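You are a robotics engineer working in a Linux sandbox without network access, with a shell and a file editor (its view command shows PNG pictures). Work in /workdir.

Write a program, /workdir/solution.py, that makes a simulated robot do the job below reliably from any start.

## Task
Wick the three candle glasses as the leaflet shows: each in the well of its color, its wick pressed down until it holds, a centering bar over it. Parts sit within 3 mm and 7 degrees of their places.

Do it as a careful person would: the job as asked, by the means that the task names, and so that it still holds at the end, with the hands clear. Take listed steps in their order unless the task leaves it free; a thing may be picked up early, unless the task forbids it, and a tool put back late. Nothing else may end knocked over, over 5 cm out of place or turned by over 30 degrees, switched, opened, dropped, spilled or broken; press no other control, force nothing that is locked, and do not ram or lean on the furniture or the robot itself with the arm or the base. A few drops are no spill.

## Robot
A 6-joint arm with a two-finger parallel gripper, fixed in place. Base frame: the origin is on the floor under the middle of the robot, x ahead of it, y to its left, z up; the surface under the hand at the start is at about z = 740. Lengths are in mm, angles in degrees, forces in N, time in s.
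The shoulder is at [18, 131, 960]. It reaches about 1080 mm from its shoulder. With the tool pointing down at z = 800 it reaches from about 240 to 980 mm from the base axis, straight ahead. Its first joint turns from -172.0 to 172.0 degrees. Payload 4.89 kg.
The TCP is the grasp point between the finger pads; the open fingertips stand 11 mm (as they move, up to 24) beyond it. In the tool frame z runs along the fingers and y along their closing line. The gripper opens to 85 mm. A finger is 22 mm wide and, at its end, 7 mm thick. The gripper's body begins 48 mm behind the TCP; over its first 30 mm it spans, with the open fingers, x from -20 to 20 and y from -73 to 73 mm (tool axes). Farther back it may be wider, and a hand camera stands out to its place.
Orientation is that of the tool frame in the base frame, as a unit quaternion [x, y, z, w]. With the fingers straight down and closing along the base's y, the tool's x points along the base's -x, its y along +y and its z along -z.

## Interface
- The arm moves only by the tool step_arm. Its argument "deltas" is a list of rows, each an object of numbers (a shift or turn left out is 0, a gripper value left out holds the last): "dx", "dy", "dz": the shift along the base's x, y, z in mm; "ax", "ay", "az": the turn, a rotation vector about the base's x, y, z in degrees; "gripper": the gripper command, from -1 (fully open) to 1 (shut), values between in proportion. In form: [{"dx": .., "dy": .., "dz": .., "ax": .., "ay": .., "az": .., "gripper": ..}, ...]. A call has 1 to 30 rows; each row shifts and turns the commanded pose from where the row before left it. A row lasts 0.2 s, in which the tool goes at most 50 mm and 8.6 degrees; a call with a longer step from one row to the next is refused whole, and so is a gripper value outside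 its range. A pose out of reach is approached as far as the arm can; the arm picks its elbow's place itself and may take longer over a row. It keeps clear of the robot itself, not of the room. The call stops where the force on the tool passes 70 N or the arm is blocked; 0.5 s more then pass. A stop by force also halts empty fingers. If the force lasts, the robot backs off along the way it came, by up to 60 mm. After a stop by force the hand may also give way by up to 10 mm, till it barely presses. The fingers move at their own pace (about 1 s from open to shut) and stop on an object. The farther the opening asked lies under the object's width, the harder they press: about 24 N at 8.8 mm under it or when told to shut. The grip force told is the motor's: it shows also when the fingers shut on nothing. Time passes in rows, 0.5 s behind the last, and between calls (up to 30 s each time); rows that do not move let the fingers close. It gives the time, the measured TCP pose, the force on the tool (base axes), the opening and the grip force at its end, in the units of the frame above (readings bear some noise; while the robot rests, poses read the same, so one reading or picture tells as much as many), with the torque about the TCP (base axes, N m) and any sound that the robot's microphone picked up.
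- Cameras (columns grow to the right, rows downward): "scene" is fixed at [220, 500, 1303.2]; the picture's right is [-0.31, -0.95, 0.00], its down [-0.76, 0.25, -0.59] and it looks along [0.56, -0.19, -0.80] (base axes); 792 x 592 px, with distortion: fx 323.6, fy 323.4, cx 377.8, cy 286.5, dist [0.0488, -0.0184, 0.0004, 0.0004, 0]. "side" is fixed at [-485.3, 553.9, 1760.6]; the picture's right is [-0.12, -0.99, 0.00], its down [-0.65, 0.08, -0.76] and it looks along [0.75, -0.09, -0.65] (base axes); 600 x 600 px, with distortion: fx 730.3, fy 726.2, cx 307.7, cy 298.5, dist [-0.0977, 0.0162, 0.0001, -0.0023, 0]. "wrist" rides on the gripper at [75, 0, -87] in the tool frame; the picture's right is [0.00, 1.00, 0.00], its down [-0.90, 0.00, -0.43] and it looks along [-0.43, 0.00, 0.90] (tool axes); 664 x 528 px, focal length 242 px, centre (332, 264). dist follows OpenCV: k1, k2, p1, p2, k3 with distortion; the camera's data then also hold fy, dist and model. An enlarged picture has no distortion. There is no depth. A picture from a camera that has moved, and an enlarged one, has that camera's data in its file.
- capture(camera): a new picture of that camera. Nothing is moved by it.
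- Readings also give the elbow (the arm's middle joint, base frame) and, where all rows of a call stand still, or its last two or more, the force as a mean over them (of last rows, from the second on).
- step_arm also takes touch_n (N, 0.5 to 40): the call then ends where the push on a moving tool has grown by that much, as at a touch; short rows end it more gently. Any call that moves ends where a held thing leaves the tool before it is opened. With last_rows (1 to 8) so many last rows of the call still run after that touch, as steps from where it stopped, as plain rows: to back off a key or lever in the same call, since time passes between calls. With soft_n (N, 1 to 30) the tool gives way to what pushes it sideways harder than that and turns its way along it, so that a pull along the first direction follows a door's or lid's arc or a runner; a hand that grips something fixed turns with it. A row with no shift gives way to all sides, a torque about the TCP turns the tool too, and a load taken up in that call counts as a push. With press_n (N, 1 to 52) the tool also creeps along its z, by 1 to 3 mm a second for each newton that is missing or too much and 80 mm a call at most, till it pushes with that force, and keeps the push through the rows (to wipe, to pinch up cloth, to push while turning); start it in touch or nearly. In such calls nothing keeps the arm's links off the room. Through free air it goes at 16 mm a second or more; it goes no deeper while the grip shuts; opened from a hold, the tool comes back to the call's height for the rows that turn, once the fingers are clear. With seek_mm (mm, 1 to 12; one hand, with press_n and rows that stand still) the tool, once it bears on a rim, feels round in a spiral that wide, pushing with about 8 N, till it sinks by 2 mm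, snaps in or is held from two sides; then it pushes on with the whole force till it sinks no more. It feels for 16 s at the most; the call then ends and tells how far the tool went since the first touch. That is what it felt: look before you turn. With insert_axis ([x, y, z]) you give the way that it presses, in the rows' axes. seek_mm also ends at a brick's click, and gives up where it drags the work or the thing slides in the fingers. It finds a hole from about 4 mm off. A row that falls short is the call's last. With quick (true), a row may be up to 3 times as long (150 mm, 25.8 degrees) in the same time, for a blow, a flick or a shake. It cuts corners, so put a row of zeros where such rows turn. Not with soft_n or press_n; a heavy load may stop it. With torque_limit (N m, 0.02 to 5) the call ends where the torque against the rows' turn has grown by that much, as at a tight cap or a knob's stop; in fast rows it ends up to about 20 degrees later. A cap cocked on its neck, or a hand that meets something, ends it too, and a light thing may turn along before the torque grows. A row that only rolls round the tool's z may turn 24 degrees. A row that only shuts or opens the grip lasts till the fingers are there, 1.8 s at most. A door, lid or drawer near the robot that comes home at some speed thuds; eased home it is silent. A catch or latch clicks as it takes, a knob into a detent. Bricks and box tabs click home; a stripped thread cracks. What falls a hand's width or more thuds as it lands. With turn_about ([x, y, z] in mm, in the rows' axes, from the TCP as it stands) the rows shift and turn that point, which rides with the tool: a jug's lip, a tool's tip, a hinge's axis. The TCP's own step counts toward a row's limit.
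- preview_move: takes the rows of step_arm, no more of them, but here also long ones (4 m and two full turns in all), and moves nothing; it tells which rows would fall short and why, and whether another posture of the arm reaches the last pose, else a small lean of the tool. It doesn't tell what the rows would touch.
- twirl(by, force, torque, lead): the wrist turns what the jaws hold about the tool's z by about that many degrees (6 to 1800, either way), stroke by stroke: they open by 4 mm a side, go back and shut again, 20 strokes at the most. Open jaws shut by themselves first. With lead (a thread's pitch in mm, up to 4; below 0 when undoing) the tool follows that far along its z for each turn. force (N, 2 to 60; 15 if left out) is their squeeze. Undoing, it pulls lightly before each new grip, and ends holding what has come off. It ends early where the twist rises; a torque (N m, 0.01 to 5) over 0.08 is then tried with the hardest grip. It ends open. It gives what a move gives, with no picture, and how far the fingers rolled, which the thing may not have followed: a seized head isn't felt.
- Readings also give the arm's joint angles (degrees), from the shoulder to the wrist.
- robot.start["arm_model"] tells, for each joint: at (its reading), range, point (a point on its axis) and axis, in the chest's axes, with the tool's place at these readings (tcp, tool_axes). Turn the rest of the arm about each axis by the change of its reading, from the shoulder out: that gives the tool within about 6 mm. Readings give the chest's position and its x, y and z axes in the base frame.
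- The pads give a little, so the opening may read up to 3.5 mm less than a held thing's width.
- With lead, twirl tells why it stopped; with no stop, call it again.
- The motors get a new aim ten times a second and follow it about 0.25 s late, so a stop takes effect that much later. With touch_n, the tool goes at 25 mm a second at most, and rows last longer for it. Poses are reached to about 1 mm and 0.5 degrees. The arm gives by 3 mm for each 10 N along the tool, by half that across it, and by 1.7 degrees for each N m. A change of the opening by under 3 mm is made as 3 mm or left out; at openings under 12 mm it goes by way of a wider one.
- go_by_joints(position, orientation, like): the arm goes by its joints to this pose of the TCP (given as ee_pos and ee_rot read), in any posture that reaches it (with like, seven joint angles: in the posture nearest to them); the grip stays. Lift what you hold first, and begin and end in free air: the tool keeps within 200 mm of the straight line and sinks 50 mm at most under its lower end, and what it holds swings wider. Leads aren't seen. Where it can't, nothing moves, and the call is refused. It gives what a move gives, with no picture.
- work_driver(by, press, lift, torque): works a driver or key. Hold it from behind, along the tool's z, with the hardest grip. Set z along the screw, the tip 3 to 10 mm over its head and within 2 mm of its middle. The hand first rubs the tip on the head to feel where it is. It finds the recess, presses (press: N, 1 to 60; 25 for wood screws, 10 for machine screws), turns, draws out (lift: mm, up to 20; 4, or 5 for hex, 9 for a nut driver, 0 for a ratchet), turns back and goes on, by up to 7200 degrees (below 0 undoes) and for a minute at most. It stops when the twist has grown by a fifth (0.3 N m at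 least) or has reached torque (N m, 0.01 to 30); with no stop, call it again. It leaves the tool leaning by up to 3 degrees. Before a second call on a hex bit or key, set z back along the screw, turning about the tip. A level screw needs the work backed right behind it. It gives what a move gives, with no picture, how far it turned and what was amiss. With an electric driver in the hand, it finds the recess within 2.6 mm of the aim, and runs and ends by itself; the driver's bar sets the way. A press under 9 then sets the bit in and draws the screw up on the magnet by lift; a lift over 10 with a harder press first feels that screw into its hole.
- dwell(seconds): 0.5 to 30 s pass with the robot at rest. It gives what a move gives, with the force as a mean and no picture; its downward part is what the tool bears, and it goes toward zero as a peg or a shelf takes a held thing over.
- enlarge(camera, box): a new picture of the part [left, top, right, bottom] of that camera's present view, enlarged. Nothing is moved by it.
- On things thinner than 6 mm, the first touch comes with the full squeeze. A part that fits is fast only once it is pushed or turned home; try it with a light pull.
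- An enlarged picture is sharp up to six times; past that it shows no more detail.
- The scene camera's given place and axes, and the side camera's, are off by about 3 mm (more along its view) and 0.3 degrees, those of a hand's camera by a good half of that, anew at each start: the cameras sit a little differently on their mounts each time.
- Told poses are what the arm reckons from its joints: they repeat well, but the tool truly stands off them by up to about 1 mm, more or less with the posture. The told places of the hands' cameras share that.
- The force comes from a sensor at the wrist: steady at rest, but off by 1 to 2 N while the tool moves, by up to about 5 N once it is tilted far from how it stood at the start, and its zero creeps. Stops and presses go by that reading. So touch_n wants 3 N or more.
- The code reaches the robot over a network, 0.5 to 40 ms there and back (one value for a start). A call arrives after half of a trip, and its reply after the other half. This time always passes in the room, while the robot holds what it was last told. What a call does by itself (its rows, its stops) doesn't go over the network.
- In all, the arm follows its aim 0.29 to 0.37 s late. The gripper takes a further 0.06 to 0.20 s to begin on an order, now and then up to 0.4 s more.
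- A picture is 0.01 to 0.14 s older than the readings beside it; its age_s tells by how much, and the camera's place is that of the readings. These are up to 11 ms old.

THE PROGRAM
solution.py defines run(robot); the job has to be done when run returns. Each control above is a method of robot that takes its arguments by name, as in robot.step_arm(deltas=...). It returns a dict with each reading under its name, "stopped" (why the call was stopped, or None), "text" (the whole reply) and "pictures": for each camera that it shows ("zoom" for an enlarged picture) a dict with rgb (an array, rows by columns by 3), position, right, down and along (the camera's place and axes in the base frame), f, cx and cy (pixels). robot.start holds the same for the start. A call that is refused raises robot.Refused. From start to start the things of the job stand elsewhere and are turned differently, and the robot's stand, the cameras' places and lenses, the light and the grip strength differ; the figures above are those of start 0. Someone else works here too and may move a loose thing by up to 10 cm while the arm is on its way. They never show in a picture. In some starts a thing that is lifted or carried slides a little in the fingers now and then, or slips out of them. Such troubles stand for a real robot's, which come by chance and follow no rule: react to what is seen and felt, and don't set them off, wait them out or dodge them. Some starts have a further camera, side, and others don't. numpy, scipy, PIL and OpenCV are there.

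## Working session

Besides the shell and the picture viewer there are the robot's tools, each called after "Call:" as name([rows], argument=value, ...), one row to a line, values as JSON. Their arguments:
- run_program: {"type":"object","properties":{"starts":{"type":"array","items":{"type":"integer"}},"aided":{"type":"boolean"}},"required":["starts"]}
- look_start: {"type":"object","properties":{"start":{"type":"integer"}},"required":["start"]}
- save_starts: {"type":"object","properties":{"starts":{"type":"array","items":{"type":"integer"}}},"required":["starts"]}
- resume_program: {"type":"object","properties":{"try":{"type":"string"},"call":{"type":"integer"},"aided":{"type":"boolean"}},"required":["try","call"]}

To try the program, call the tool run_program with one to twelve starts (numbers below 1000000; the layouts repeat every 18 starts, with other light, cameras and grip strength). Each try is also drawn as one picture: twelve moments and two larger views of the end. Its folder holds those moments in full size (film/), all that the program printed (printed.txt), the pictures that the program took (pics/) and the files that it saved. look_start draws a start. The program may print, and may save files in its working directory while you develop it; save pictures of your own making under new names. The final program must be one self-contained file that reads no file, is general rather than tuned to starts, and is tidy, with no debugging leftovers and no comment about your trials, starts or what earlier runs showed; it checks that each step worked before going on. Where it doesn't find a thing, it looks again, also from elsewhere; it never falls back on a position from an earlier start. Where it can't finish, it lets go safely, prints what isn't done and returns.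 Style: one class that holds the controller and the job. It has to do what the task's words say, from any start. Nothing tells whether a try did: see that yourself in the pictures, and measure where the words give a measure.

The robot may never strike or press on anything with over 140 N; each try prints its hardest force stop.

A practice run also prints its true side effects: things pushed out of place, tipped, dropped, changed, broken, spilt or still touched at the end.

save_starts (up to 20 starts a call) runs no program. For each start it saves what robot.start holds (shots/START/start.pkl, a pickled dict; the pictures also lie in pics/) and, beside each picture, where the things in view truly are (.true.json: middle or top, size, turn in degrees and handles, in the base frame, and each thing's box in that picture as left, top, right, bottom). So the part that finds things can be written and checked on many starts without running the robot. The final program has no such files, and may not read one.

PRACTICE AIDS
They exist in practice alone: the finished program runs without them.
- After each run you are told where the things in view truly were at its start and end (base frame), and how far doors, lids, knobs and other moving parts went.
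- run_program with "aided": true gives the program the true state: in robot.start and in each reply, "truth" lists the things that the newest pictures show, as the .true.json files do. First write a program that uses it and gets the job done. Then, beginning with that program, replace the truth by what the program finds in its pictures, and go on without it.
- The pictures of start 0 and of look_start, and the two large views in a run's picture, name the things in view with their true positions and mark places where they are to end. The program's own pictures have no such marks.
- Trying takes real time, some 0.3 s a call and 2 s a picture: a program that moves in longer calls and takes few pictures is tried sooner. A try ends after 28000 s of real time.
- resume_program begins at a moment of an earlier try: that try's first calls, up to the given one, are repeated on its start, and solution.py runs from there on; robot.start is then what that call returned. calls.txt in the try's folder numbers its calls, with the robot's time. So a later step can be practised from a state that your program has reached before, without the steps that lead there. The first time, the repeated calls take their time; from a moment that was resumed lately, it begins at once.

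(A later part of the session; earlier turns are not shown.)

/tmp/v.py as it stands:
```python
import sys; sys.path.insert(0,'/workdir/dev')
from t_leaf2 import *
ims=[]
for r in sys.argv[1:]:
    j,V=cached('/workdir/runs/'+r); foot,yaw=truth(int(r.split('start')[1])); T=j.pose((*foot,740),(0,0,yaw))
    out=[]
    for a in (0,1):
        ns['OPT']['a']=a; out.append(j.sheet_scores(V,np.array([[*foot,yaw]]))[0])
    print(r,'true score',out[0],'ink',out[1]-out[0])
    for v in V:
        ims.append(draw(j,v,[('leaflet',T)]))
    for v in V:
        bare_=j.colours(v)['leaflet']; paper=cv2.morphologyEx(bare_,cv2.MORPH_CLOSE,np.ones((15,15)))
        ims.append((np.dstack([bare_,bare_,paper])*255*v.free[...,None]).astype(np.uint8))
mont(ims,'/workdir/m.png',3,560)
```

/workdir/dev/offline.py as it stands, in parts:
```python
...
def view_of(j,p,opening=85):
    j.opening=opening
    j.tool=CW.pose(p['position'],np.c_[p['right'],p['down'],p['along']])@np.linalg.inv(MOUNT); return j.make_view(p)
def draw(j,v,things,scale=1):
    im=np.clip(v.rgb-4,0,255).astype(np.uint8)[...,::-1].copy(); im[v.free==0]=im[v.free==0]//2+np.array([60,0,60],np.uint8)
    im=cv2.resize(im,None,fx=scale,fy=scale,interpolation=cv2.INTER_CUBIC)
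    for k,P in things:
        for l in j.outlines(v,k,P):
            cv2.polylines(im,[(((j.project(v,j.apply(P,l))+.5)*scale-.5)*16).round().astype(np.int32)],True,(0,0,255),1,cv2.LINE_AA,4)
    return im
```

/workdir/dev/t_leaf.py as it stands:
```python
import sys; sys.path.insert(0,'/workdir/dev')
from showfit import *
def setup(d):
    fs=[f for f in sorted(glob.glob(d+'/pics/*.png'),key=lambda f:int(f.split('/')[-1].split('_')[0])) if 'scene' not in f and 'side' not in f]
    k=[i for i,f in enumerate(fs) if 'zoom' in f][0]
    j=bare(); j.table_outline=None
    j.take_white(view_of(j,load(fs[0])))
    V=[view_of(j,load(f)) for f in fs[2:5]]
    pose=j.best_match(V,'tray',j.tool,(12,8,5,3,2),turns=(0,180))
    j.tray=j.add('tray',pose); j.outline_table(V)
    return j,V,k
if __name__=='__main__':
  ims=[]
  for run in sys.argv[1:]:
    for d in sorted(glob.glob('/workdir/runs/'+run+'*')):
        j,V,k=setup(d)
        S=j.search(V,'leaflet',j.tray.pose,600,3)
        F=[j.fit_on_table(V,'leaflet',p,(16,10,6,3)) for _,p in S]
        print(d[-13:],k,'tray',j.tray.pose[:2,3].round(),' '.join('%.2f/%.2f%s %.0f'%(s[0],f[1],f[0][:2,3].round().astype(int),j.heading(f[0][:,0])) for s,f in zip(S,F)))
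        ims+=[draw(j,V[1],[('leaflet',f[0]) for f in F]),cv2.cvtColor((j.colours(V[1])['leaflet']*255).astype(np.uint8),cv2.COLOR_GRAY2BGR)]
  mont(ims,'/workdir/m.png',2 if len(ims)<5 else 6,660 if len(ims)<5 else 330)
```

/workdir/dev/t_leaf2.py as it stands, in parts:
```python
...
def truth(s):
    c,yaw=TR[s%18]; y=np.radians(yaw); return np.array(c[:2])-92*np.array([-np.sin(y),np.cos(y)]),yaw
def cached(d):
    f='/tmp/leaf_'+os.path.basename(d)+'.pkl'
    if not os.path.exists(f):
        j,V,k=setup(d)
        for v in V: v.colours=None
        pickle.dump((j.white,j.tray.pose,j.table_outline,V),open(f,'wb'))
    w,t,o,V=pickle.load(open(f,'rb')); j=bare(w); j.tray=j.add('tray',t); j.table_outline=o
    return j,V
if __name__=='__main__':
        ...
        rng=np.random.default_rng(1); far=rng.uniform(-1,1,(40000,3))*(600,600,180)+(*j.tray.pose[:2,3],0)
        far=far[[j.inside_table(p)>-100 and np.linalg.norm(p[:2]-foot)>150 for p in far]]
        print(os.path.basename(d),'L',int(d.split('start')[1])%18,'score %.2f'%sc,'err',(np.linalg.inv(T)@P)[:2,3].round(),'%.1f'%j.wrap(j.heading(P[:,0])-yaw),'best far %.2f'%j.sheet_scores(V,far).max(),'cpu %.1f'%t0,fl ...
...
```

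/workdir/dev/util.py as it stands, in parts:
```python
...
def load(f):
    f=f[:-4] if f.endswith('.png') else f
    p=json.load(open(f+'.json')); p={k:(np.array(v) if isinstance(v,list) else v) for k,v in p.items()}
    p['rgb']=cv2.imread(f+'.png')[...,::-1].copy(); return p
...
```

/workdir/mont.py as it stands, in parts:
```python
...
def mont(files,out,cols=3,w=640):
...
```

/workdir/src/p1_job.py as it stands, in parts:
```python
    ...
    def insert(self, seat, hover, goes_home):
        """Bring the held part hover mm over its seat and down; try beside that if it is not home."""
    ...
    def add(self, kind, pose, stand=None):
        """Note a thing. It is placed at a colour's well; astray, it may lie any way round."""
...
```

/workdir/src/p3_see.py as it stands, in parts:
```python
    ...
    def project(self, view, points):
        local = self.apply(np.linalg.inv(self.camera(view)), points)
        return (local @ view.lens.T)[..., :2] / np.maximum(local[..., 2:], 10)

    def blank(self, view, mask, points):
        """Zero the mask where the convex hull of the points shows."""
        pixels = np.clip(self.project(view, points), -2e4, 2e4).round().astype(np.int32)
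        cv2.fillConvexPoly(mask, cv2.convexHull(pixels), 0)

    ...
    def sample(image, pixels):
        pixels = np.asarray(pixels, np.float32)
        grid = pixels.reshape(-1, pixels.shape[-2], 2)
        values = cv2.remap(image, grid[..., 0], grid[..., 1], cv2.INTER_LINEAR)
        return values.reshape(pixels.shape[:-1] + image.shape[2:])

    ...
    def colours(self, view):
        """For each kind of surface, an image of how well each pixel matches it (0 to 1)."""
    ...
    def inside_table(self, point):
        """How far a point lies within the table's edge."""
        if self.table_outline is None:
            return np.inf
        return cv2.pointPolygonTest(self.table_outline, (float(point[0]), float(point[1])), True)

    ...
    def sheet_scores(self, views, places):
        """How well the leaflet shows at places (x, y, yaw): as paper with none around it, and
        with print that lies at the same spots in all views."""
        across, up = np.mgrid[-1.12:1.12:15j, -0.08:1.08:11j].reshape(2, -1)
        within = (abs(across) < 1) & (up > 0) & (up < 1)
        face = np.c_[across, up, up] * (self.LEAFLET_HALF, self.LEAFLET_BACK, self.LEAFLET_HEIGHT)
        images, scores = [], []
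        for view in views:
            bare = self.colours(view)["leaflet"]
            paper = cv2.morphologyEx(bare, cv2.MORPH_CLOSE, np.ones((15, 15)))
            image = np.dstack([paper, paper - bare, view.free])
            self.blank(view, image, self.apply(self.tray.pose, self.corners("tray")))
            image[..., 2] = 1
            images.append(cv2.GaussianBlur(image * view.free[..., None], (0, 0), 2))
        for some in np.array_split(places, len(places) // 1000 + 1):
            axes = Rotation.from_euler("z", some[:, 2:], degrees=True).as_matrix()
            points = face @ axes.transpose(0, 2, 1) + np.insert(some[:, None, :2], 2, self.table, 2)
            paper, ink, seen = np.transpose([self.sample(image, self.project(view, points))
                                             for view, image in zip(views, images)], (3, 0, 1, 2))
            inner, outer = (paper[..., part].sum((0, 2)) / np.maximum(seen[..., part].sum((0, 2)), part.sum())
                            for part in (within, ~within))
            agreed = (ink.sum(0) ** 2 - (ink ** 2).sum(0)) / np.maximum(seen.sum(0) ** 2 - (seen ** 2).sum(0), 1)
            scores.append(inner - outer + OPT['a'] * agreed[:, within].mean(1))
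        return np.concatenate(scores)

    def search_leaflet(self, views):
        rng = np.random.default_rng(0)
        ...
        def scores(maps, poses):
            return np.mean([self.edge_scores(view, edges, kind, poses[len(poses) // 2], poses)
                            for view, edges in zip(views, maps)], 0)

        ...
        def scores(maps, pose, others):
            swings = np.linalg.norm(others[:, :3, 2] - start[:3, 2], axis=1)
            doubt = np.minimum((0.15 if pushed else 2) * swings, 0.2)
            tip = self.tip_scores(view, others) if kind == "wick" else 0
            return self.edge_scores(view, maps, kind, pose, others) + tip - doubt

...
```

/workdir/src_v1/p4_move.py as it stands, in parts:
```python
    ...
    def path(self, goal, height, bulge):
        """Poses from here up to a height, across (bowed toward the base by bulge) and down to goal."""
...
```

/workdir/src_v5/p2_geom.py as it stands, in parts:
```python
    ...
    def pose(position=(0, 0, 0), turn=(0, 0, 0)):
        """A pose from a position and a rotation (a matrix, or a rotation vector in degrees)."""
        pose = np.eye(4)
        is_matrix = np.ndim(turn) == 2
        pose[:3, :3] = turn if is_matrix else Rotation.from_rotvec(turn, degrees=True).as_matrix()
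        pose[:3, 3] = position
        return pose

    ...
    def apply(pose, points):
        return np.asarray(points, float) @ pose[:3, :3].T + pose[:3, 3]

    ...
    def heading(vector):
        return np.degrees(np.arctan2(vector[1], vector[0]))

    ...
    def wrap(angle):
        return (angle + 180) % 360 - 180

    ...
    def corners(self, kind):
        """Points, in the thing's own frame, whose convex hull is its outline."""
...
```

View /workdir/m.png

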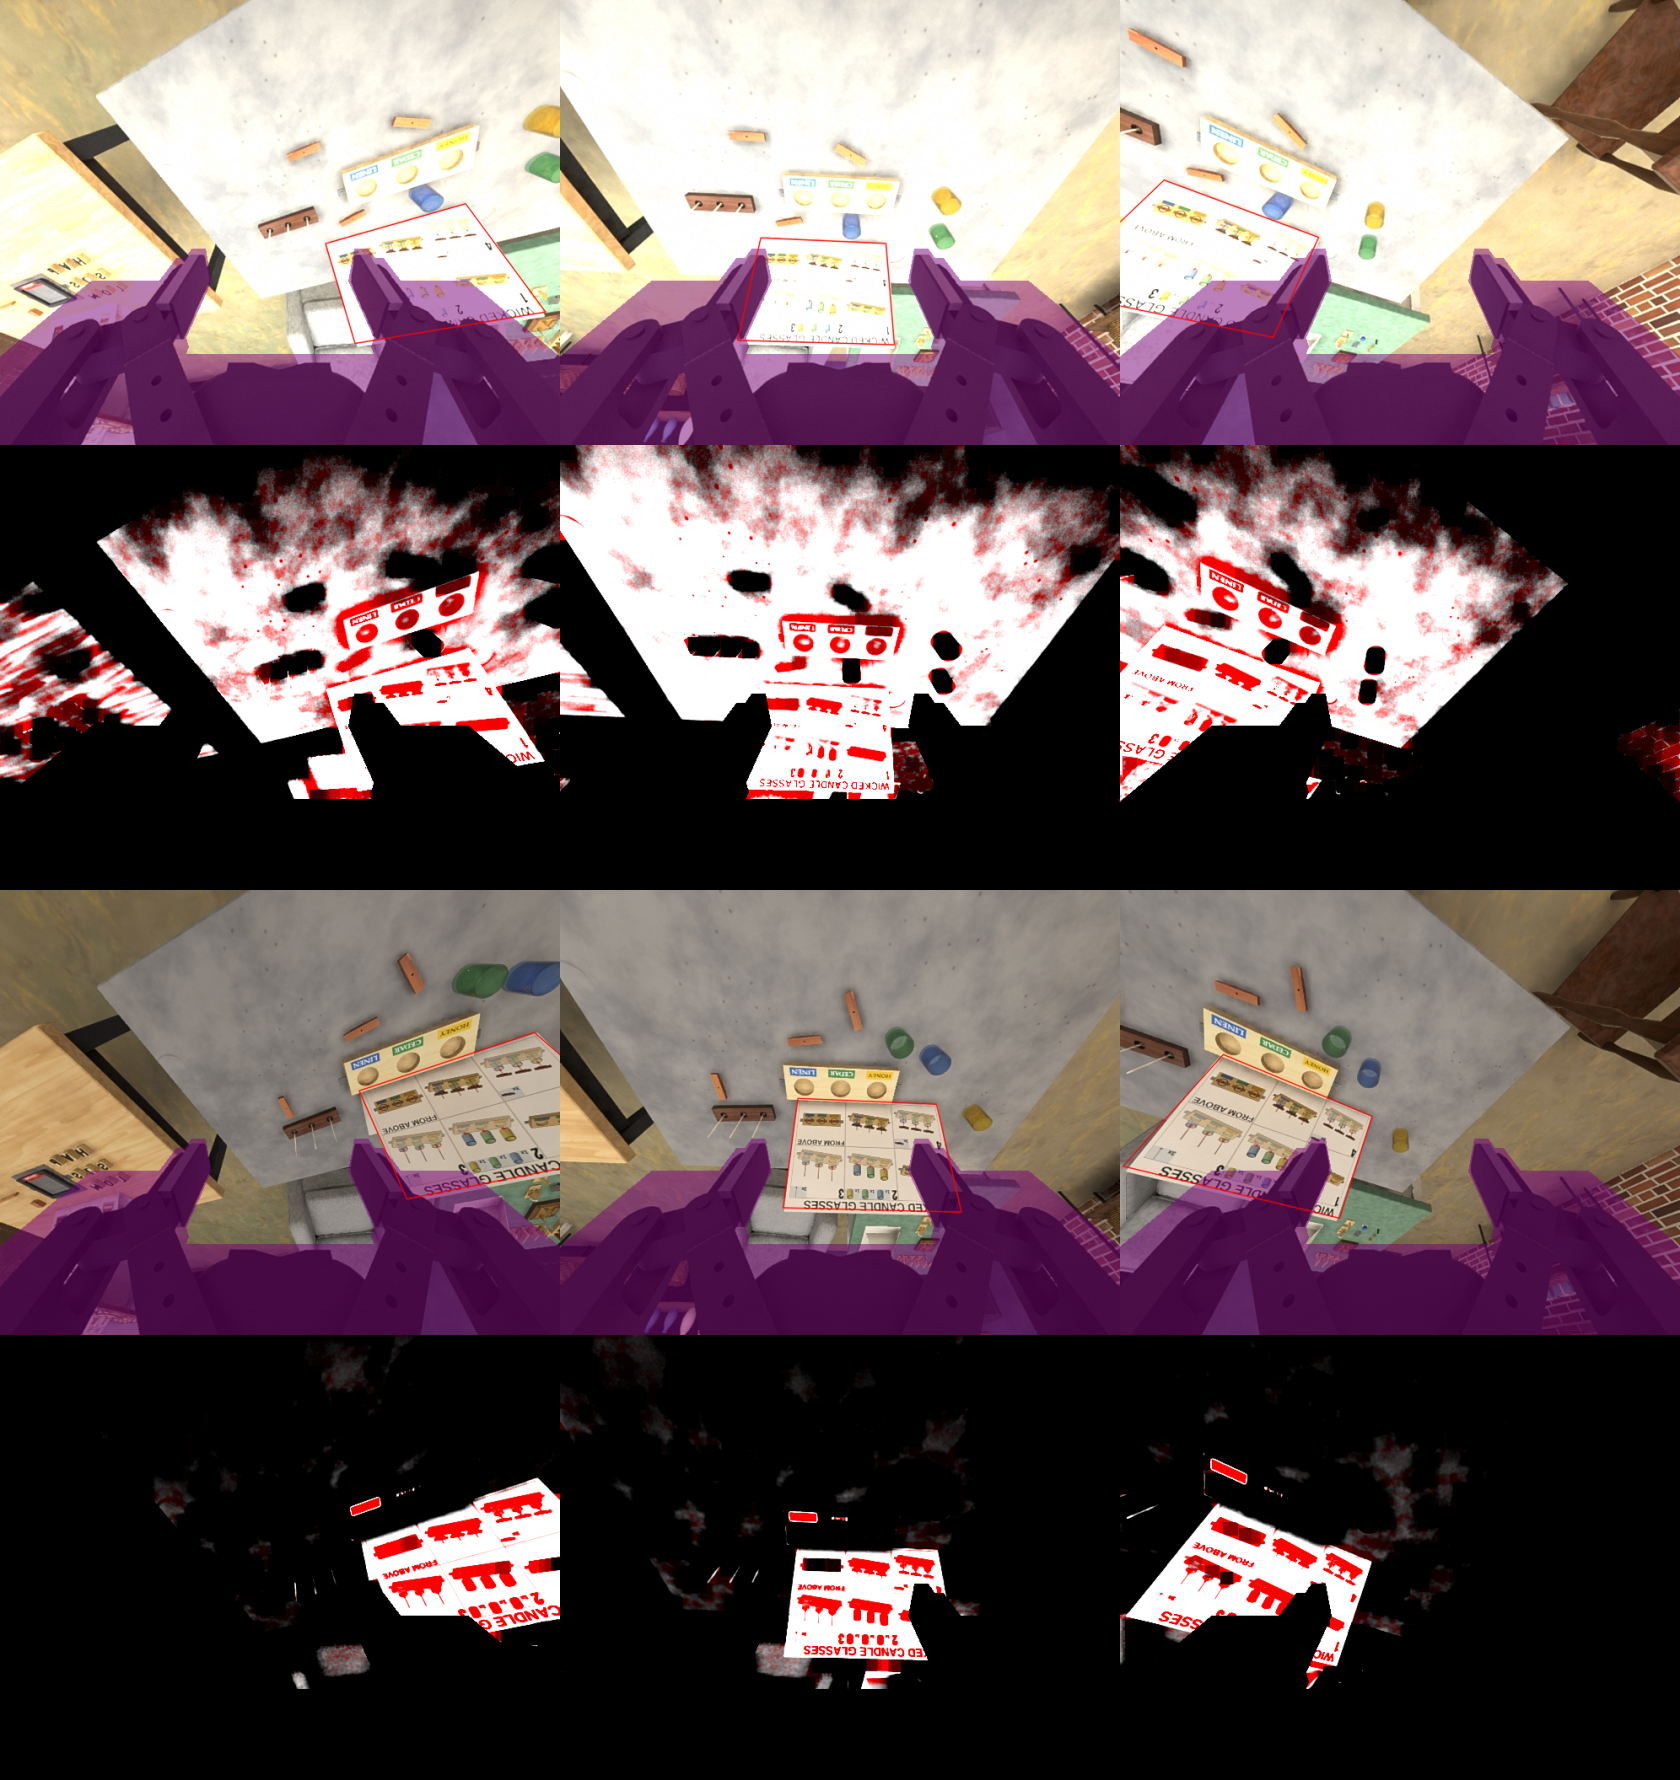

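```bash
cd /workdir && python3 - <<'E'
import json,glob,pickle,numpy as np,collections
c=collections.defaultdict(set)
for d in sorted(glob.glob('runs/0[123]*')):
    try: L=pickle.load(open(d+'/log.pkl','rb'))
    except Exception: continue
    for e in L:
        for x in (e['truth'] or []):
            if 'leaflet' in x['name']: c[int(d.split('start')[1])%18].add((tuple(x['size']),tuple(x['centre']),x['yaw'],x['tilt']))
for k in sorted(c): print(k,c[k])
E
python3 - <<'E'
p='/workdir/src/p3_see.py'; s=open(p).read()
s=s.replace('''            bare = self.colours(view)["leaflet"]
            paper = cv2.morphologyEx(bare, cv2.MORPH_CLOSE, np.ones((15, 15)))
            image = np.dstack([paper, paper - bare, view.free])
''','''            paper = cv2.morphologyEx(self.colours(view)["leaflet"], cv2.MORPH_CLOSE, np.ones((19, 19)))
            dark = cv2.morphologyEx(np.log(view.rgb.min(2)), cv2.MORPH_BLACKHAT, np.ones((19, 19)))
            image = np.dstack([paper, paper * (dark > OPT['b']), view.free])
''')
open(p,'w').write(s)
E
for a in "a=6,b=0.2" "a=12,b=0.2" ; do echo $a; OPT="$a" python3 dev/t_leaf2.py 034_start1015 033_start109 031_start364 033_start403 034_start1011; done; OPT="b=0.2" python3 /tmp/v.py 033_start109 034_start1015
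```

```text
0 {((420.0, 193.0, 265.0), (793.0, 770.0, 873.0), -46.0, 0)}
1 {((420.0, 193.0, 265.0), (771.0, 714.0, 873.0), -45.0, 0)}
2 {((420.0, 193.0, 265.0), (777.0, 742.0, 873.0), -44.0, 0)}
3 {((420.0, 193.0, 265.0), (712.0, 526.0, 873.0), -49.0, 0)}
4 {((420.0, 193.0, 265.0), (573.0, 755.0, 873.0), -43.0, 0)}
5 {((420.0, 193.0, 265.0), (730.0, 725.0, 873.0), -42.0, 0)}
6 {((420.0, 193.0, 265.0), (699.0, 704.0, 873.0), -45.0, 0)}
7 {((420.0, 193.0, 265.0), (593.0, 715.0, 873.0), -45.0, 0)}
8 {((420.0, 193.0, 265.0), (780.0, 590.0, 873.0), -45.0, 0), ((420.0, 193.0, 265.0), (779.0, 590.0, 873.0), -45.0, 0)}
9 {((420.0, 193.0, 265.0), (743.0, 650.0, 873.0), -45.0, 0), ((420.0, 193.0, 265.0), (742.0, 650.0, 873.0), -45.0, 0)}
10 {((420.0, 193.0, 265.0), (713.0, 873.0, 873.0), -42.0, 0)}
11 {((420.0, 193.0, 265.0), (733.0, 726.0, 873.0), -40.0, 0)}
12 {((420.0, 193.0, 265.0), (716.0, 620.0, 873.0), -48.0, 0)}
13 {((420.0, 193.0, 265.0), (739.0, 588.0, 873.0), -45.0, 0), ((420.0, 193.0, 265.0), (738.0, 588.0, 873.0), -45.0, 0)}
14 {((420.0, 193.0, 265.0), (668.0, 734.0, 873.0), -46.0, 0)}
15 {((420.0, 193.0, 265.0), (689.0, 637.0, 873.0), -45.0, 0)}
16 {((420.0, 193.0, 265.0), (891.0, 668.0, 873.0), -33.0, 0)}
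17 {((420.0, 193.0, 265.0), (780.0, 623.0, 873.0), -44.0, 0)}
a=6,b=0.2
034_start1015 L 7 score 1.97 err [-1.  8.] 0.1 best far 1.55 cpu 2.6
033_start109 L 1 score 0.97 err [-75. 158.] 124.9 best far 0.90 cpu 2.8
031_start364 L 4 score 1.74 err [0. 3.] 0.9 best far 1.16 cpu 2.5
033_start403 L 7 score 1.90 err [4. 4.] 1.5 best far 1.43 cpu 2.6
034_start1011 L 3 score 1.96 err [ 2. -3.] 0.4 best far 1.44 cpu 2.7
a=12,b=0.2
034_start1015 L 7 score 3.35 err [ 44. 158.] 134.5 best far 2.84 cpu 2.7
033_start109 L 1 score 1.92 err [-74. 158.] 125.0 best far 1.78 cpu 2.7
031_start364 L 4 score 2.65 err [-3. 60.] -175.6 best far 2.21 cpu 2.7
033_start403 L 7 score 3.15 err [ 45. 158.] 134.3 best far 2.65 cpu 2.8
034_start1011 L 3 score 3.54 err [-17.  40.] -176.3 best far 2.65 cpu 2.6
033_start109 true score 0.18805564446899037 ink 0.0606759712100029
034_start1015 true score 0.8229895170719077 ink 0.18229642510414124
```

```bash
cd /workdir && python3 - <<'E'
p='/workdir/src/p3_see.py'; s=open(p).read()
a=s.index("            agreed = (ink.sum(0)"); b=s.index("        return np.concatenate(scores)\n\n    def search_leaflet")
s=s[:a]+'''            ink, seen = ink[..., within], seen[..., within]
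            ink -= seen * ink.sum(2, keepdims=True) / np.maximum(seen.sum(2, keepdims=True), 1)
            agreed = (ink.sum(0) ** 2 - (ink ** 2).sum(0)).mean(1) / ((ink ** 2).sum(0).mean(1) + OPT['floor'])
            scores.append(inner - outer + OPT['a'] * agreed)
'''+s[b:]
open(p,'w').write(s)
E
for a in "a=1,b=0.2,floor=0.05" "a=2,b=0.2,floor=0.1"  "a=1,b=0.12,floor=0.1" ; do echo $a; OPT="$a" python3 dev/t_leaf2.py 034_start1015 033_start109 031_start109 031_start364 033_start403 034_start1011; OPT="$a" python3 /tmp/v.py 033_start109 034_start1015; done
```

```text
a=1,b=0.2,floor=0.05
034_start1015 L 7 score 2.42 err [ 6. 12.] 3.1 best far 1.87 cpu 2.7
033_start109 L 1 score 1.58 err [-49.  13.] -98.5 best far 1.31 cpu 2.8
031_start109 L 1 score 1.56 err [-48.  13.] -98.2 best far 1.32 cpu 2.7
031_start364 L 4 score 2.38 err [-3.  3.] -1.9 best far 1.67 cpu 2.6
033_start403 L 7 score 2.40 err [ 0. -4.] -3.3 best far 1.84 cpu 2.6
034_start1011 L 3 score 2.43 err [  0. -10.] 0.1 best far 1.93 cpu 2.5
033_start109 true score 0.18805564446899037 ink 1.0614187717437744
034_start1015 true score 0.8229895170719077 ink 1.5674099922180176
a=2,b=0.2,floor=0.1
034_start1015 L 7 score 3.65 err [-4. -3.] -4.8 best far 2.93 cpu 2.7
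033_start109 L 1 score 2.45 err [-50.  14.] -98.4 best far 2.16 cpu 2.9
031_start109 L 1 score 2.41 err [-48.  13.] -98.0 best far 2.18 cpu 2.8
031_start364 L 4 score 3.48 err [-3.  2.] -1.9 best far 2.54 cpu 2.4
033_start403 L 7 score 3.66 err [ 1. -6.] -3.3 best far 2.92 cpu 2.9
034_start1011 L 3 score 3.67 err [ -1. -12.] -0.5 best far 3.07 cpu 2.8
033_start109 true score 0.18805564446899037 ink 0.828739106655121
034_start1015 true score 0.8229895170719077 ink 1.3717719316482544
a=1,b=0.12,floor=0.1
034_start1015 L 7 score 2.20 err [-4. -1.] -4.1 best far 1.66 cpu 2.7
033_start109 L 1 score 1.35 err [-49.  13.] -98.5 best far 1.13 cpu 2.7
031_start109 L 1 score 1.33 err [-45.  15.] -100.4 best far 1.12 cpu 2.8
031_start364 L 4 score 2.19 err [-2.  2.] -1.7 best far 1.53 cpu 2.5
033_start403 L 7 score 2.18 err [ 2. -7.] -2.2 best far 1.63 cpu 2.6
034_start1011 L 3 score 2.19 err [ -1. -11.] -0.8 best far 1.71 cpu 2.6
033_start109 true score 0.18805564446899037 ink 0.865907907485962
034_start1015 true score 0.8229895170719077 ink 1.3283747434616089
```

```bash
cd /workdir && grep -n "def sheet_scores" -A46 src/p3_see.py
```

```text
196:    def sheet_scores(self, views, places):
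197-        """How well the leaflet shows at places (x, y, yaw): as paper with none around it, and
198-        with print that lies at the same spots in all views."""
199-        across, up = np.mgrid[-1.12:1.12:15j, -0.08:1.08:11j].reshape(2, -1)
200-        within = (abs(across) < 1) & (up > 0) & (up < 1)
201-        face = np.c_[across, up, up] * (self.LEAFLET_HALF, self.LEAFLET_BACK, self.LEAFLET_HEIGHT)
202-        images, scores = [], []
203-        for view in views:
204-            paper = cv2.morphologyEx(self.colours(view)["leaflet"], cv2.MORPH_CLOSE, np.ones((19, 19)))
205-            dark = cv2.morphologyEx(np.log(view.rgb.min(2)), cv2.MORPH_BLACKHAT, np.ones((19, 19)))
206-            image = np.dstack([paper, paper * (dark > OPT['b']), view.free])
207-            self.blank(view, image, self.apply(self.tray.pose, self.corners("tray")))
208-            image[..., 2] = 1
209-            images.append(cv2.GaussianBlur(image * view.free[..., None], (0, 0), 2))
210-        for some in np.array_split(places, len(places) // 1000 + 1):
211-            axes = Rotation.from_euler("z", some[:, 2:], degrees=True).as_matrix()
212-            points = face @ axes.transpose(0, 2, 1) + np.insert(some[:, None, :2], 2, self.table, 2)
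213-            paper, ink, seen = np.transpose([self.sample(image, self.project(view, points))
214-                                             for view, image in zip(views, images)], (3, 0, 1, 2))
215-            inner, outer = (paper[..., part].sum((0, 2)) / np.maximum(seen[..., part].sum((0, 2)), part.sum())
216-                            for part in (within, ~within))
217-            ink, seen = ink[..., within], seen[..., within]
218-            ink -= seen * ink.sum(2, keepdims=True) / np.maximum(seen.sum(2, keepdims=True), 1)
219-            agreed = (ink.sum(0) ** 2 - (ink ** 2).sum(0)).mean(1) / ((ink ** 2).sum(0).mean(1) + OPT['floor'])
220-            scores.append(inner - outer + OPT['a'] * agreed)
221-        return np.concatenate(scores)
222-
223-    def search_leaflet(self, views):
224-        rng = np.random.default_rng(0)
225-        places = rng.uniform(-1, 1, (60000, 3)) * (600, 600, 180) + (*self.tray.pose[:2, 3], 0)
226-        places = places[[self.inside_table(place) > -100 for place in places]]
227-        for spread in (20, 10, 5, 2):
228-            best = places[np.argsort(self.sheet_scores(views, places))[-100:]]
229-            places = np.repeat(best, 20, 0) + rng.normal(0, (spread, spread, spread / 4), (2000, 3))
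230-        scores = self.sheet_scores(views, places)
231-        x, y, yaw = places[scores.argmax()]
232-        return scores.max(), self.pose((x, y, self.table), (0, 0, yaw))
233-
234-    def thin_lines(self, view, distance):
235-        """An image of where lines as thin as a wick at this distance show, light or dark."""
236-        size = int(1.1 * self.WICK_WIDTH * view.lens[0, 0] / distance) * 2 + 3
237-        disc = cv2.getStructuringElement(cv2.MORPH_ELLIPSE, (size, size))
238-        light = np.log(cv2.GaussianBlur(view.rgb.mean(2), (0, 0), 0.8))
239-        bright, dark = (cv2.morphologyEx(light, shape, disc)
240-                        for shape in (cv2.MORPH_TOPHAT, cv2.MORPH_BLACKHAT))
241-        on_tray = cv2.dilate(self.colours(view)["tray"], disc)
242-        return np.clip((np.maximum(bright, dark * on_tray) - 0.03) / 0.1, 0, 1)
```

```bash
cd /workdir && python3 - <<'E'
p='/workdir/src/p3_see.py'; s=open(p).read()
a=s.index("    def sheet_scores"); b=s.index("    def search_leaflet")
s=s[:a]+'''    def sheet_scores(self, views, places):
        """How well the leaflet shows at places (x, y, yaw): as paper with none around it, and
        with print that lies at the same spots in all views."""
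        across, up = np.mgrid[-1.08:1.08:OPT['step']*19j, -0.06:1.06:OPT['step']*14j].reshape(2, -1)
        within = (abs(across) < 1) & (up > 0) & (up < 1)
        face = np.c_[across, up, up] * (self.LEAFLET_HALF, self.LEAFLET_BACK, self.LEAFLET_HEIGHT)
        images, scores, brush = [], [], np.ones((19, 19))
        for view in views:
            paper = cv2.morphologyEx(self.colours(view)["leaflet"], cv2.MORPH_CLOSE, brush)
            self.blank(view, paper, self.apply(self.tray.pose, self.corners("tray")))
            ink = paper * (cv2.morphologyEx(np.log(view.rgb.min(2)), cv2.MORPH_BLACKHAT, brush) > OPT['b'])
            ink -= cv2.GaussianBlur(ink, (0, 0), OPT['post'])
            layers = np.dstack([paper, paper * ink, view.free]) * view.free[..., None]
            images.append(cv2.GaussianBlur(layers, (0, 0), OPT['share']))
        for some in np.array_split(places, len(places) // 500 + 1):
            axes = Rotation.from_euler("z", some[:, 2:], degrees=True).as_matrix()
            points = face @ axes.transpose(0, 2, 1) + np.insert(some[:, None, :2], 2, self.table, 2)
            paper, ink, seen = np.transpose([self.sample(image, self.project(view, points))
                                             for view, image in zip(views, images)], (3, 0, 1, 2))
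            inner, outer = (paper.sum(0) @ part / np.maximum(seen.sum(0) @ part, part.sum())
                            for part in (within, ~within))
            own = (ink ** 2).sum(0) @ within
            agreed = (ink.sum(0) ** 2 @ within - own) / (own + OPT['floor'] * within.sum())
            scores.append(inner - outer + OPT['a'] * agreed)
        return np.concatenate(scores)

'''+s[b:]
open(p,'w').write(s)
E
for a in "a=1,b=0.2,floor=0.02,post=5,share=2" "a=1,b=0.2,floor=0.02,post=3,share=1.5"  "a=2,b=0.15,floor=0.02,post=4,share=2" ; do echo $a; OPT="$a" python3 dev/t_leaf2.py 034_start1015 033_start109 031_start364 033_start403 034_start1011; OPT="$a" python3 /tmp/v.py 033_start109 034_start1015; done
```

```text
a=1,b=0.2,floor=0.02,post=5,share=2
034_start1015 L 7 score 2.05 err [ 9. 14.] 2.7 best far 1.37 cpu 3.3
033_start109 L 1 score 1.05 err [-9.  0.] -0.7 best far 0.92 cpu 3.5
031_start364 L 4 score 1.91 err [-4. 10.] 0.2 best far 1.30 cpu 3.1
033_start403 L 7 score 1.98 err [-2.  2.] -1.7 best far 1.41 cpu 3.4
034_start1011 L 3 score 2.04 err [-2. -4.] -2.6 best far 1.45 cpu 3.2
033_start109 true score 0.17340745444494887 ink 0.7268942739678925
034_start1015 true score 0.8136627144393853 ink 1.1073269246565138
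a=1,b=0.2,floor=0.02,post=3,share=1.5
034_start1015 L 7 score 1.81 err [10. 14.] 2.8 best far 1.02 cpu 3.3
033_start109 L 1 score 0.88 err [10. -8.] 2.2 best far 0.79 cpu 3.4
031_start364 L 4 score 1.62 err [-3. 10.] 0.7 best far 0.98 cpu 3.2
033_start403 L 7 score 1.69 err [10. -0.] -1.2 best far 1.04 cpu 3.2
034_start1011 L 3 score 1.71 err [ 7. -5.] -1.7 best far 1.10 cpu 3.1
033_start109 true score 0.17633843277845973 ink 0.5329525995037885
034_start1015 true score 0.8181614998274416 ink 0.8009983031695744
a=2,b=0.15,floor=0.02,post=4,share=2
034_start1015 L 7 score 2.95 err [ 8. 10.] 0.7 best far 2.00 cpu 3.1
033_start109 L 1 score 1.83 err [  72. -244.] -179.4 best far 1.78 cpu 3.2
031_start364 L 4 score 2.69 err [5. 3.] -2.7 best far 1.84 cpu 3.2
033_start403 L 7 score 2.89 err [10.  0.] -1.5 best far 2.01 cpu 3.3
034_start1011 L 3 score 2.95 err [ 7. -4.] -2.1 best far 2.17 cpu 3.1
033_start109 true score 0.17340745444494887 ink 0.6157777667727796
034_start1015 true score 0.8136627144393853 ink 0.9557214329605159
```

```bash
cd /workdir && python3 - <<'E'
p='/workdir/src/p3_see.py'; s=open(p).read()
s=s.replace("def sheet_scores(self, views, places):","def sheet_scores(self, views, places, spacing=24):")
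s=s.replace("""        across, up = np.mgrid[-1.08:1.08:OPT['step']*19j, -0.06:1.06:OPT['step']*14j].reshape(2, -1)
        within = (abs(across) < 1) & (up > 0) & (up < 1)
        face = np.c_[across, up, up] * (self.LEAFLET_HALF, self.LEAFLET_BACK, self.LEAFLET_HEIGHT)
""","""        columns, rows = 2 * self.LEAFLET_HALF // spacing, self.LEAFLET_HEIGHT // spacing
        across, up = (np.mgrid[-1:columns + 1, -1:rows + 1].reshape(2, -1) + 0.5) / [[columns], [rows]]
        within = (across > 0) & (across < 1) & (up > 0) & (up < 1)
        face = np.c_[2 * across - 1, up, up] * (self.LEAFLET_HALF, self.LEAFLET_BACK, self.LEAFLET_HEIGHT)
""")
a=s.index("    def search_leaflet"); b=s.index("    def thin_lines")
s=s[:a]+'''    def search_leaflet(self, views):
        rng = np.random.default_rng(0)
        places = rng.uniform(-1, 1, (100000, 3)) * (600, 600, 180) + (*self.tray.pose[:2, 3], 0)
        places = places[[self.inside_table(place) > -60 for place in places]]
        for spacing, spread in ((28, 20), (20, 10), (12, 5), (8, 2)):
            best = places[np.argsort(self.sheet_scores(views, places, spacing))[-50:]]
            places = np.repeat(best, 20, 0) + rng.normal(0, (spread, spread, spread / 4), (1000, 3))
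        scores = self.sheet_scores(views, places, 8)
        x, y, yaw = places[scores.argmax()]
        return scores.max(), self.pose((x, y, self.table), (0, 0, yaw))

'''+s[b:]
open(p,'w').write(s)
E
sed -i 's/-92\*np/-96.5*np/' dev/t_leaf2.py
for a in "a=4,b=0.2,floor=0.15,post=5,share=2" "a=8,b=0.2,floor=0.15,post=4,share=2"  "a=8,b=0.15,floor=0.15,post=3,share=1.5" ; do echo $a; OPT="$a" python3 dev/t_leaf2.py 034_start1015 033_start109 031_start364 033_start403 034_start1011; OPT="$a" python3 /tmp/v.py 033_start109 034_start1015; done
```

```text
a=4,b=0.2,floor=0.15,post=5,share=2
034_start1015 L 7 score 2.41 err [ 7. 11.] 2.7 best far 1.65 cpu 4.4
033_start109 L 1 score 1.16 err [-7. 54.] 129.5 best far 1.03 cpu 4.5
031_start364 L 4 score 2.00 err [ 2. 10.] 0.9 best far 1.36 cpu 4.2
033_start403 L 7 score 2.34 err [7. 5.] 2.2 best far 1.77 cpu 4.3
034_start1011 L 3 score 2.27 err [-0.  1.] -0.6 best far 1.88 cpu 4.1
033_start109 true score 0.16215858383945037 ink 0.19654862061333211
034_start1015 true score 0.7835154361733537 ink 0.37503429417121137
a=8,b=0.2,floor=0.15,post=4,share=2
034_start1015 L 7 score 3.10 err [ 6. 11.] 2.8 best far 2.04 cpu 4.3
033_start109 L 1 score 1.48 err [29. 67.] 176.3 best far 1.47 cpu 4.4
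031_start364 L 4 score 2.52 err [ 2. 11.] 0.5 best far 1.70 cpu 4.3
033_start403 L 7 score 3.02 err [7. 5.] 1.8 best far 2.19 cpu 4.1
034_start1011 L 3 score 2.93 err [-0.  3.] -0.4 best far 2.37 cpu 4.3
033_start109 true score 0.16215858383945037 ink 0.12539227347346982
034_start1015 true score 0.7835154361733537 ink 0.25751374385226555
a=8,b=0.15,floor=0.15,post=3,share=1.5
034_start1015 L 7 score 2.70 err [-1. 12.] -0.3 best far 1.66 cpu 4.5
033_start109 L 1 score 2.27 err [ 134. -239.] -179.5 best far 2.02 cpu 4.5
031_start364 L 4 score 2.04 err [ 2. 11.] 0.5 best far 1.36 cpu 4.2
033_start403 L 7 score 2.59 err [5. 4.] 1.4 best far 1.66 cpu 4.7
034_start1011 L 3 score 2.55 err [1. 3.] -0.8 best far 1.98 cpu 4.4
033_start109 true score 0.1642041387890819 ink 0.1024343790151589
034_start1015 true score 0.7933301732027433 ink 0.21243631122015771
```

```bash
cd /workdir && python3 - <<'E'
p='/workdir/src/p3_see.py'; s=open(p).read()
s=s.replace("""            ink -= cv2.GaussianBlur(ink, (0, 0), OPT['post'])
            layers = np.dstack([paper, paper * ink, view.free]) * view.free[..., None]
""","""            layers = np.dstack([paper, ink, view.free]) * view.free[..., None]
""")
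s=s.replace("""            own = (ink ** 2).sum(0) @ within
            agreed = (ink.sum(0) ** 2 @ within - own) / (own + OPT['floor'] * within.sum())
""","""            beside = (rows + 2) * round(OPT['post'] / spacing + 0.3)
            steps = (ink - np.roll(ink, beside, 2)) * seen * np.roll(seen * within, beside, 2) * within
            own = (steps ** 2).sum(0).mean(1)
            agreed = ((steps.sum(0) ** 2).mean(1) - own) / (own + OPT['floor'])
""")
open(p,'w').write(s)
E
for a in "a=1,b=0.2,floor=0.03,post=24,share=2" "a=2,b=0.2,floor=0.1,post=24,share=2"  "a=2,b=0.15,floor=0.1,post=24,share=1.5" ; do echo $a; OPT="$a" python3 dev/t_leaf2.py 034_start1015 033_start109 031_start364 033_start403 034_start1011; OPT="$a" python3 /tmp/v.py 033_start109 034_start1015; done
```

```text
a=1,b=0.2,floor=0.03,post=24,share=2
034_start1015 L 7 score 2.05 err [7. 9.] 2.8 best far 1.65 cpu 4.4
033_start109 L 1 score 1.31 err [-41.  16.] -100.0 best far 1.23 cpu 4.8
031_start364 L 4 score 1.82 err [ 2. 10.] 0.3 best far 1.48 cpu 4.3
033_start403 L 7 score 1.99 err [9. 4.] 2.3 best far 1.59 cpu 4.5
034_start1011 L 3 score 1.92 err [-0. -1.] -0.7 best far 1.74 cpu 4.4
033_start109 true score 0.16215858383945037 ink 0.7018076777458191
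034_start1015 true score 0.7835154361733537 ink 1.254748821258545
a=2,b=0.2,floor=0.1,post=24,share=2
034_start1015 L 7 score 2.72 err [7. 9.] 2.8 best far 2.48 cpu 4.5
033_start109 L 1 score 1.84 err [-43.  13.] -100.0 best far 1.81 cpu 4.7
031_start364 L 4 score 2.45 err [ 4. 14.] 1.2 best far 1.86 cpu 4.4
033_start403 L 7 score 2.73 err [8. 5.] 2.3 best far 2.39 cpu 4.5
034_start1011 L 3 score 2.61 err [-0.  1.] -0.1 best far 2.20 cpu 4.2
033_start109 true score 0.16215858383945037 ink 0.3606601357460022
034_start1015 true score 0.7835154361733537 ink 0.9038696885108949
a=2,b=0.15,floor=0.1,post=24,share=1.5
034_start1015 L 7 score 2.83 err [ 7. 10.] 3.0 best far 2.48 cpu 4.3
033_start109 L 1 score 1.98 err [100.  -8.] -114.7 best far 1.78 cpu 4.6
031_start364 L 4 score 2.59 err [ 2. 12.] 0.3 best far 1.94 cpu 4.3
033_start403 L 7 score 2.77 err [7. 5.] 1.5 best far 2.34 cpu 4.3
034_start1011 L 3 score 2.69 err [2. 0.] 0.1 best far 2.33 cpu 4.1
033_start109 true score 0.1642041387890819 ink 0.44457489252090454
034_start1015 true score 0.7933301732027433 ink 0.911773681640625
```

```bash
cd /workdir && python3 - <<'E'
p='/workdir/src/p3_see.py'; s=open(p).read()
s=s.replace("""        places = rng.uniform(-1, 1, (100000, 3)) * (600, 600, 180) + (*self.tray.pose[:2, 3], 0)
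        places = places[[self.inside_table(place) > -60 for place in places]]
""","""        places = rng.uniform(-1, 1, (60000, 3)) * (600, 600, 50) + (*self.tray.pose[:2, 3], 0)
        places = places[[self.inside_table(place) > -60 for place in places]]
        places[:, 2] += self.heading((places[:, :2] - self.base).T) - 90
""")
open(p,'w').write(s)
p='/workdir/dev/t_leaf2.py'; s=open(p).read()
s=s.replace("j.table_outline=o\n","j.table_outline=o; j.base=np.array([0.,0.])\n")
s=s.replace("""        far=far[[j.inside_table(p)>-100 and np.linalg.norm(p[:2]-foot)>150 for p in far]]""","""        far[:,2]=far[:,2]*50/180+j.heading(far[:,:2].T)-90
        far=far[[j.inside_table(p)>-60 and abs(j.apply(np.linalg.inv(T),(*p[:2],0))[1])>80 for p in far]]""")
open(p,'w').write(s)
E
for a in "a=1,b=0.2,floor=0.03,post=24,share=2" "a=0.6,b=0.2,floor=0.03,post=24,share=2"  "a=2,b=0.15,floor=0.1,post=24,share=1.5" ; do echo $a; OPT="$a" python3 dev/t_leaf2.py 034_start1015 033_start109 031_start109 031_start364 033_start403 034_start1011; done
```

```text
a=1,b=0.2,floor=0.03,post=24,share=2
034_start1015 L 7 score 2.05 err [7. 9.] 2.8 best far 1.40 cpu 3.5
033_start109 L 1 score 1.15 err [  82. -111.] -66.3 best far 1.06 cpu 3.6
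031_start109 L 1 score 1.11 err [  81. -109.] -66.4 best far 1.01 cpu 3.7
031_start364 L 4 score 1.82 err [ 2. 10.] 0.4 best far 1.20 cpu 3.3
033_start403 L 7 score 1.99 err [9. 4.] 2.5 best far 1.38 cpu 3.4
034_start1011 L 3 score 1.92 err [-1. -1.] -0.9 best far 1.25 cpu 3.3
a=0.6,b=0.2,floor=0.03,post=24,share=2
034_start1015 L 7 score 1.49 err [7. 8.] 3.0 best far 1.01 cpu 3.5
033_start109 L 1 score 0.76 err [  85. -117.] -66.9 best far 0.71 cpu 3.7
031_start109 L 1 score 0.73 err [  79. -104.] -65.1 best far 0.69 cpu 3.6
031_start364 L 4 score 1.33 err [2. 7.] 0.5 best far 0.82 cpu 3.5
033_start403 L 7 score 1.43 err [9. 4.] 2.6 best far 0.98 cpu 3.4
034_start1011 L 3 score 1.39 err [-1. -3.] -1.1 best far 0.80 cpu 3.4
a=2,b=0.15,floor=0.1,post=24,share=1.5
034_start1015 L 7 score 2.83 err [ 7. 10.] 3.0 best far 1.93 cpu 3.5
033_start109 L 1 score 1.62 err [ 70. -95.] -63.1 best far 1.47 cpu 3.7
031_start109 L 1 score 1.55 err [ 69. -96.] -62.7 best far 1.41 cpu 3.6
031_start364 L 4 score 2.59 err [ 1. 11.] 0.1 best far 1.71 cpu 3.3
033_start403 L 7 score 2.77 err [8. 5.] 2.2 best far 1.98 cpu 3.4
034_start1011 L 3 score 2.69 err [1. 1.] 0.2 best far 1.73 cpu 3.3
```

```bash
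cd /workdir && cat > /tmp/v2.py <<'E'
import sys; sys.path.insert(0,'/workdir/dev')
from t_leaf2 import *
ims=[]
for r in ('033_start109','031_start109'):
    d='/workdir/runs/'+r
    j,V=cached(d); foot,yaw=truth(109); T=j.pose((*foot,740),(0,0,yaw))
    fs=[f for f in sorted(glob.glob(d+'/pics/*.png'),key=lambda f:int(f.split('/')[-1].split('_')[0])) if 'scene' not in f and 'side' not in f]
    W=[view_of(j,load(f)) for f in fs[5:8]]
    for name,vs in (('second',W),('all',V+W)):
        sc,P=j.search_leaflet(vs)
        rng=np.random.default_rng(1); far=rng.uniform(-1,1,(40000,3))*(600,600,50)+(*j.tray.pose[:2,3],0)
        far[:,2]+=j.heading(far[:,:2].T)-90
        far=far[[j.inside_table(p)>-60 and abs(j.apply(np.linalg.inv(T),(*p[:2],0))[1])>80 for p in far]]
        print(r,name,'%.2f'%sc,(np.linalg.inv(T)@P)[:2,3].round(),'%.1f'%j.wrap(j.heading(P[:,0])-yaw),'far %.2f'%j.sheet_scores(vs,far).max())
ims=[draw(j,v,[('leaflet',P)]) for v in W]
mont(ims,'/workdir/m.png',3,560)
E
rm -f m.png; OPT="a=1,b=0.2,floor=0.03,post=24,share=2" python3 /tmp/v2.py
```

```text
033_start109 second 1.39 [ 108. -116.] -78.9 far 1.30
033_start109 all 3.30 [-2.  7.] 0.5 far 2.68
031_start109 second 1.36 [ 116. -125.] -74.2 far 1.30
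031_start109 all 3.27 [-1. 10.] 0.1 far 2.65
```

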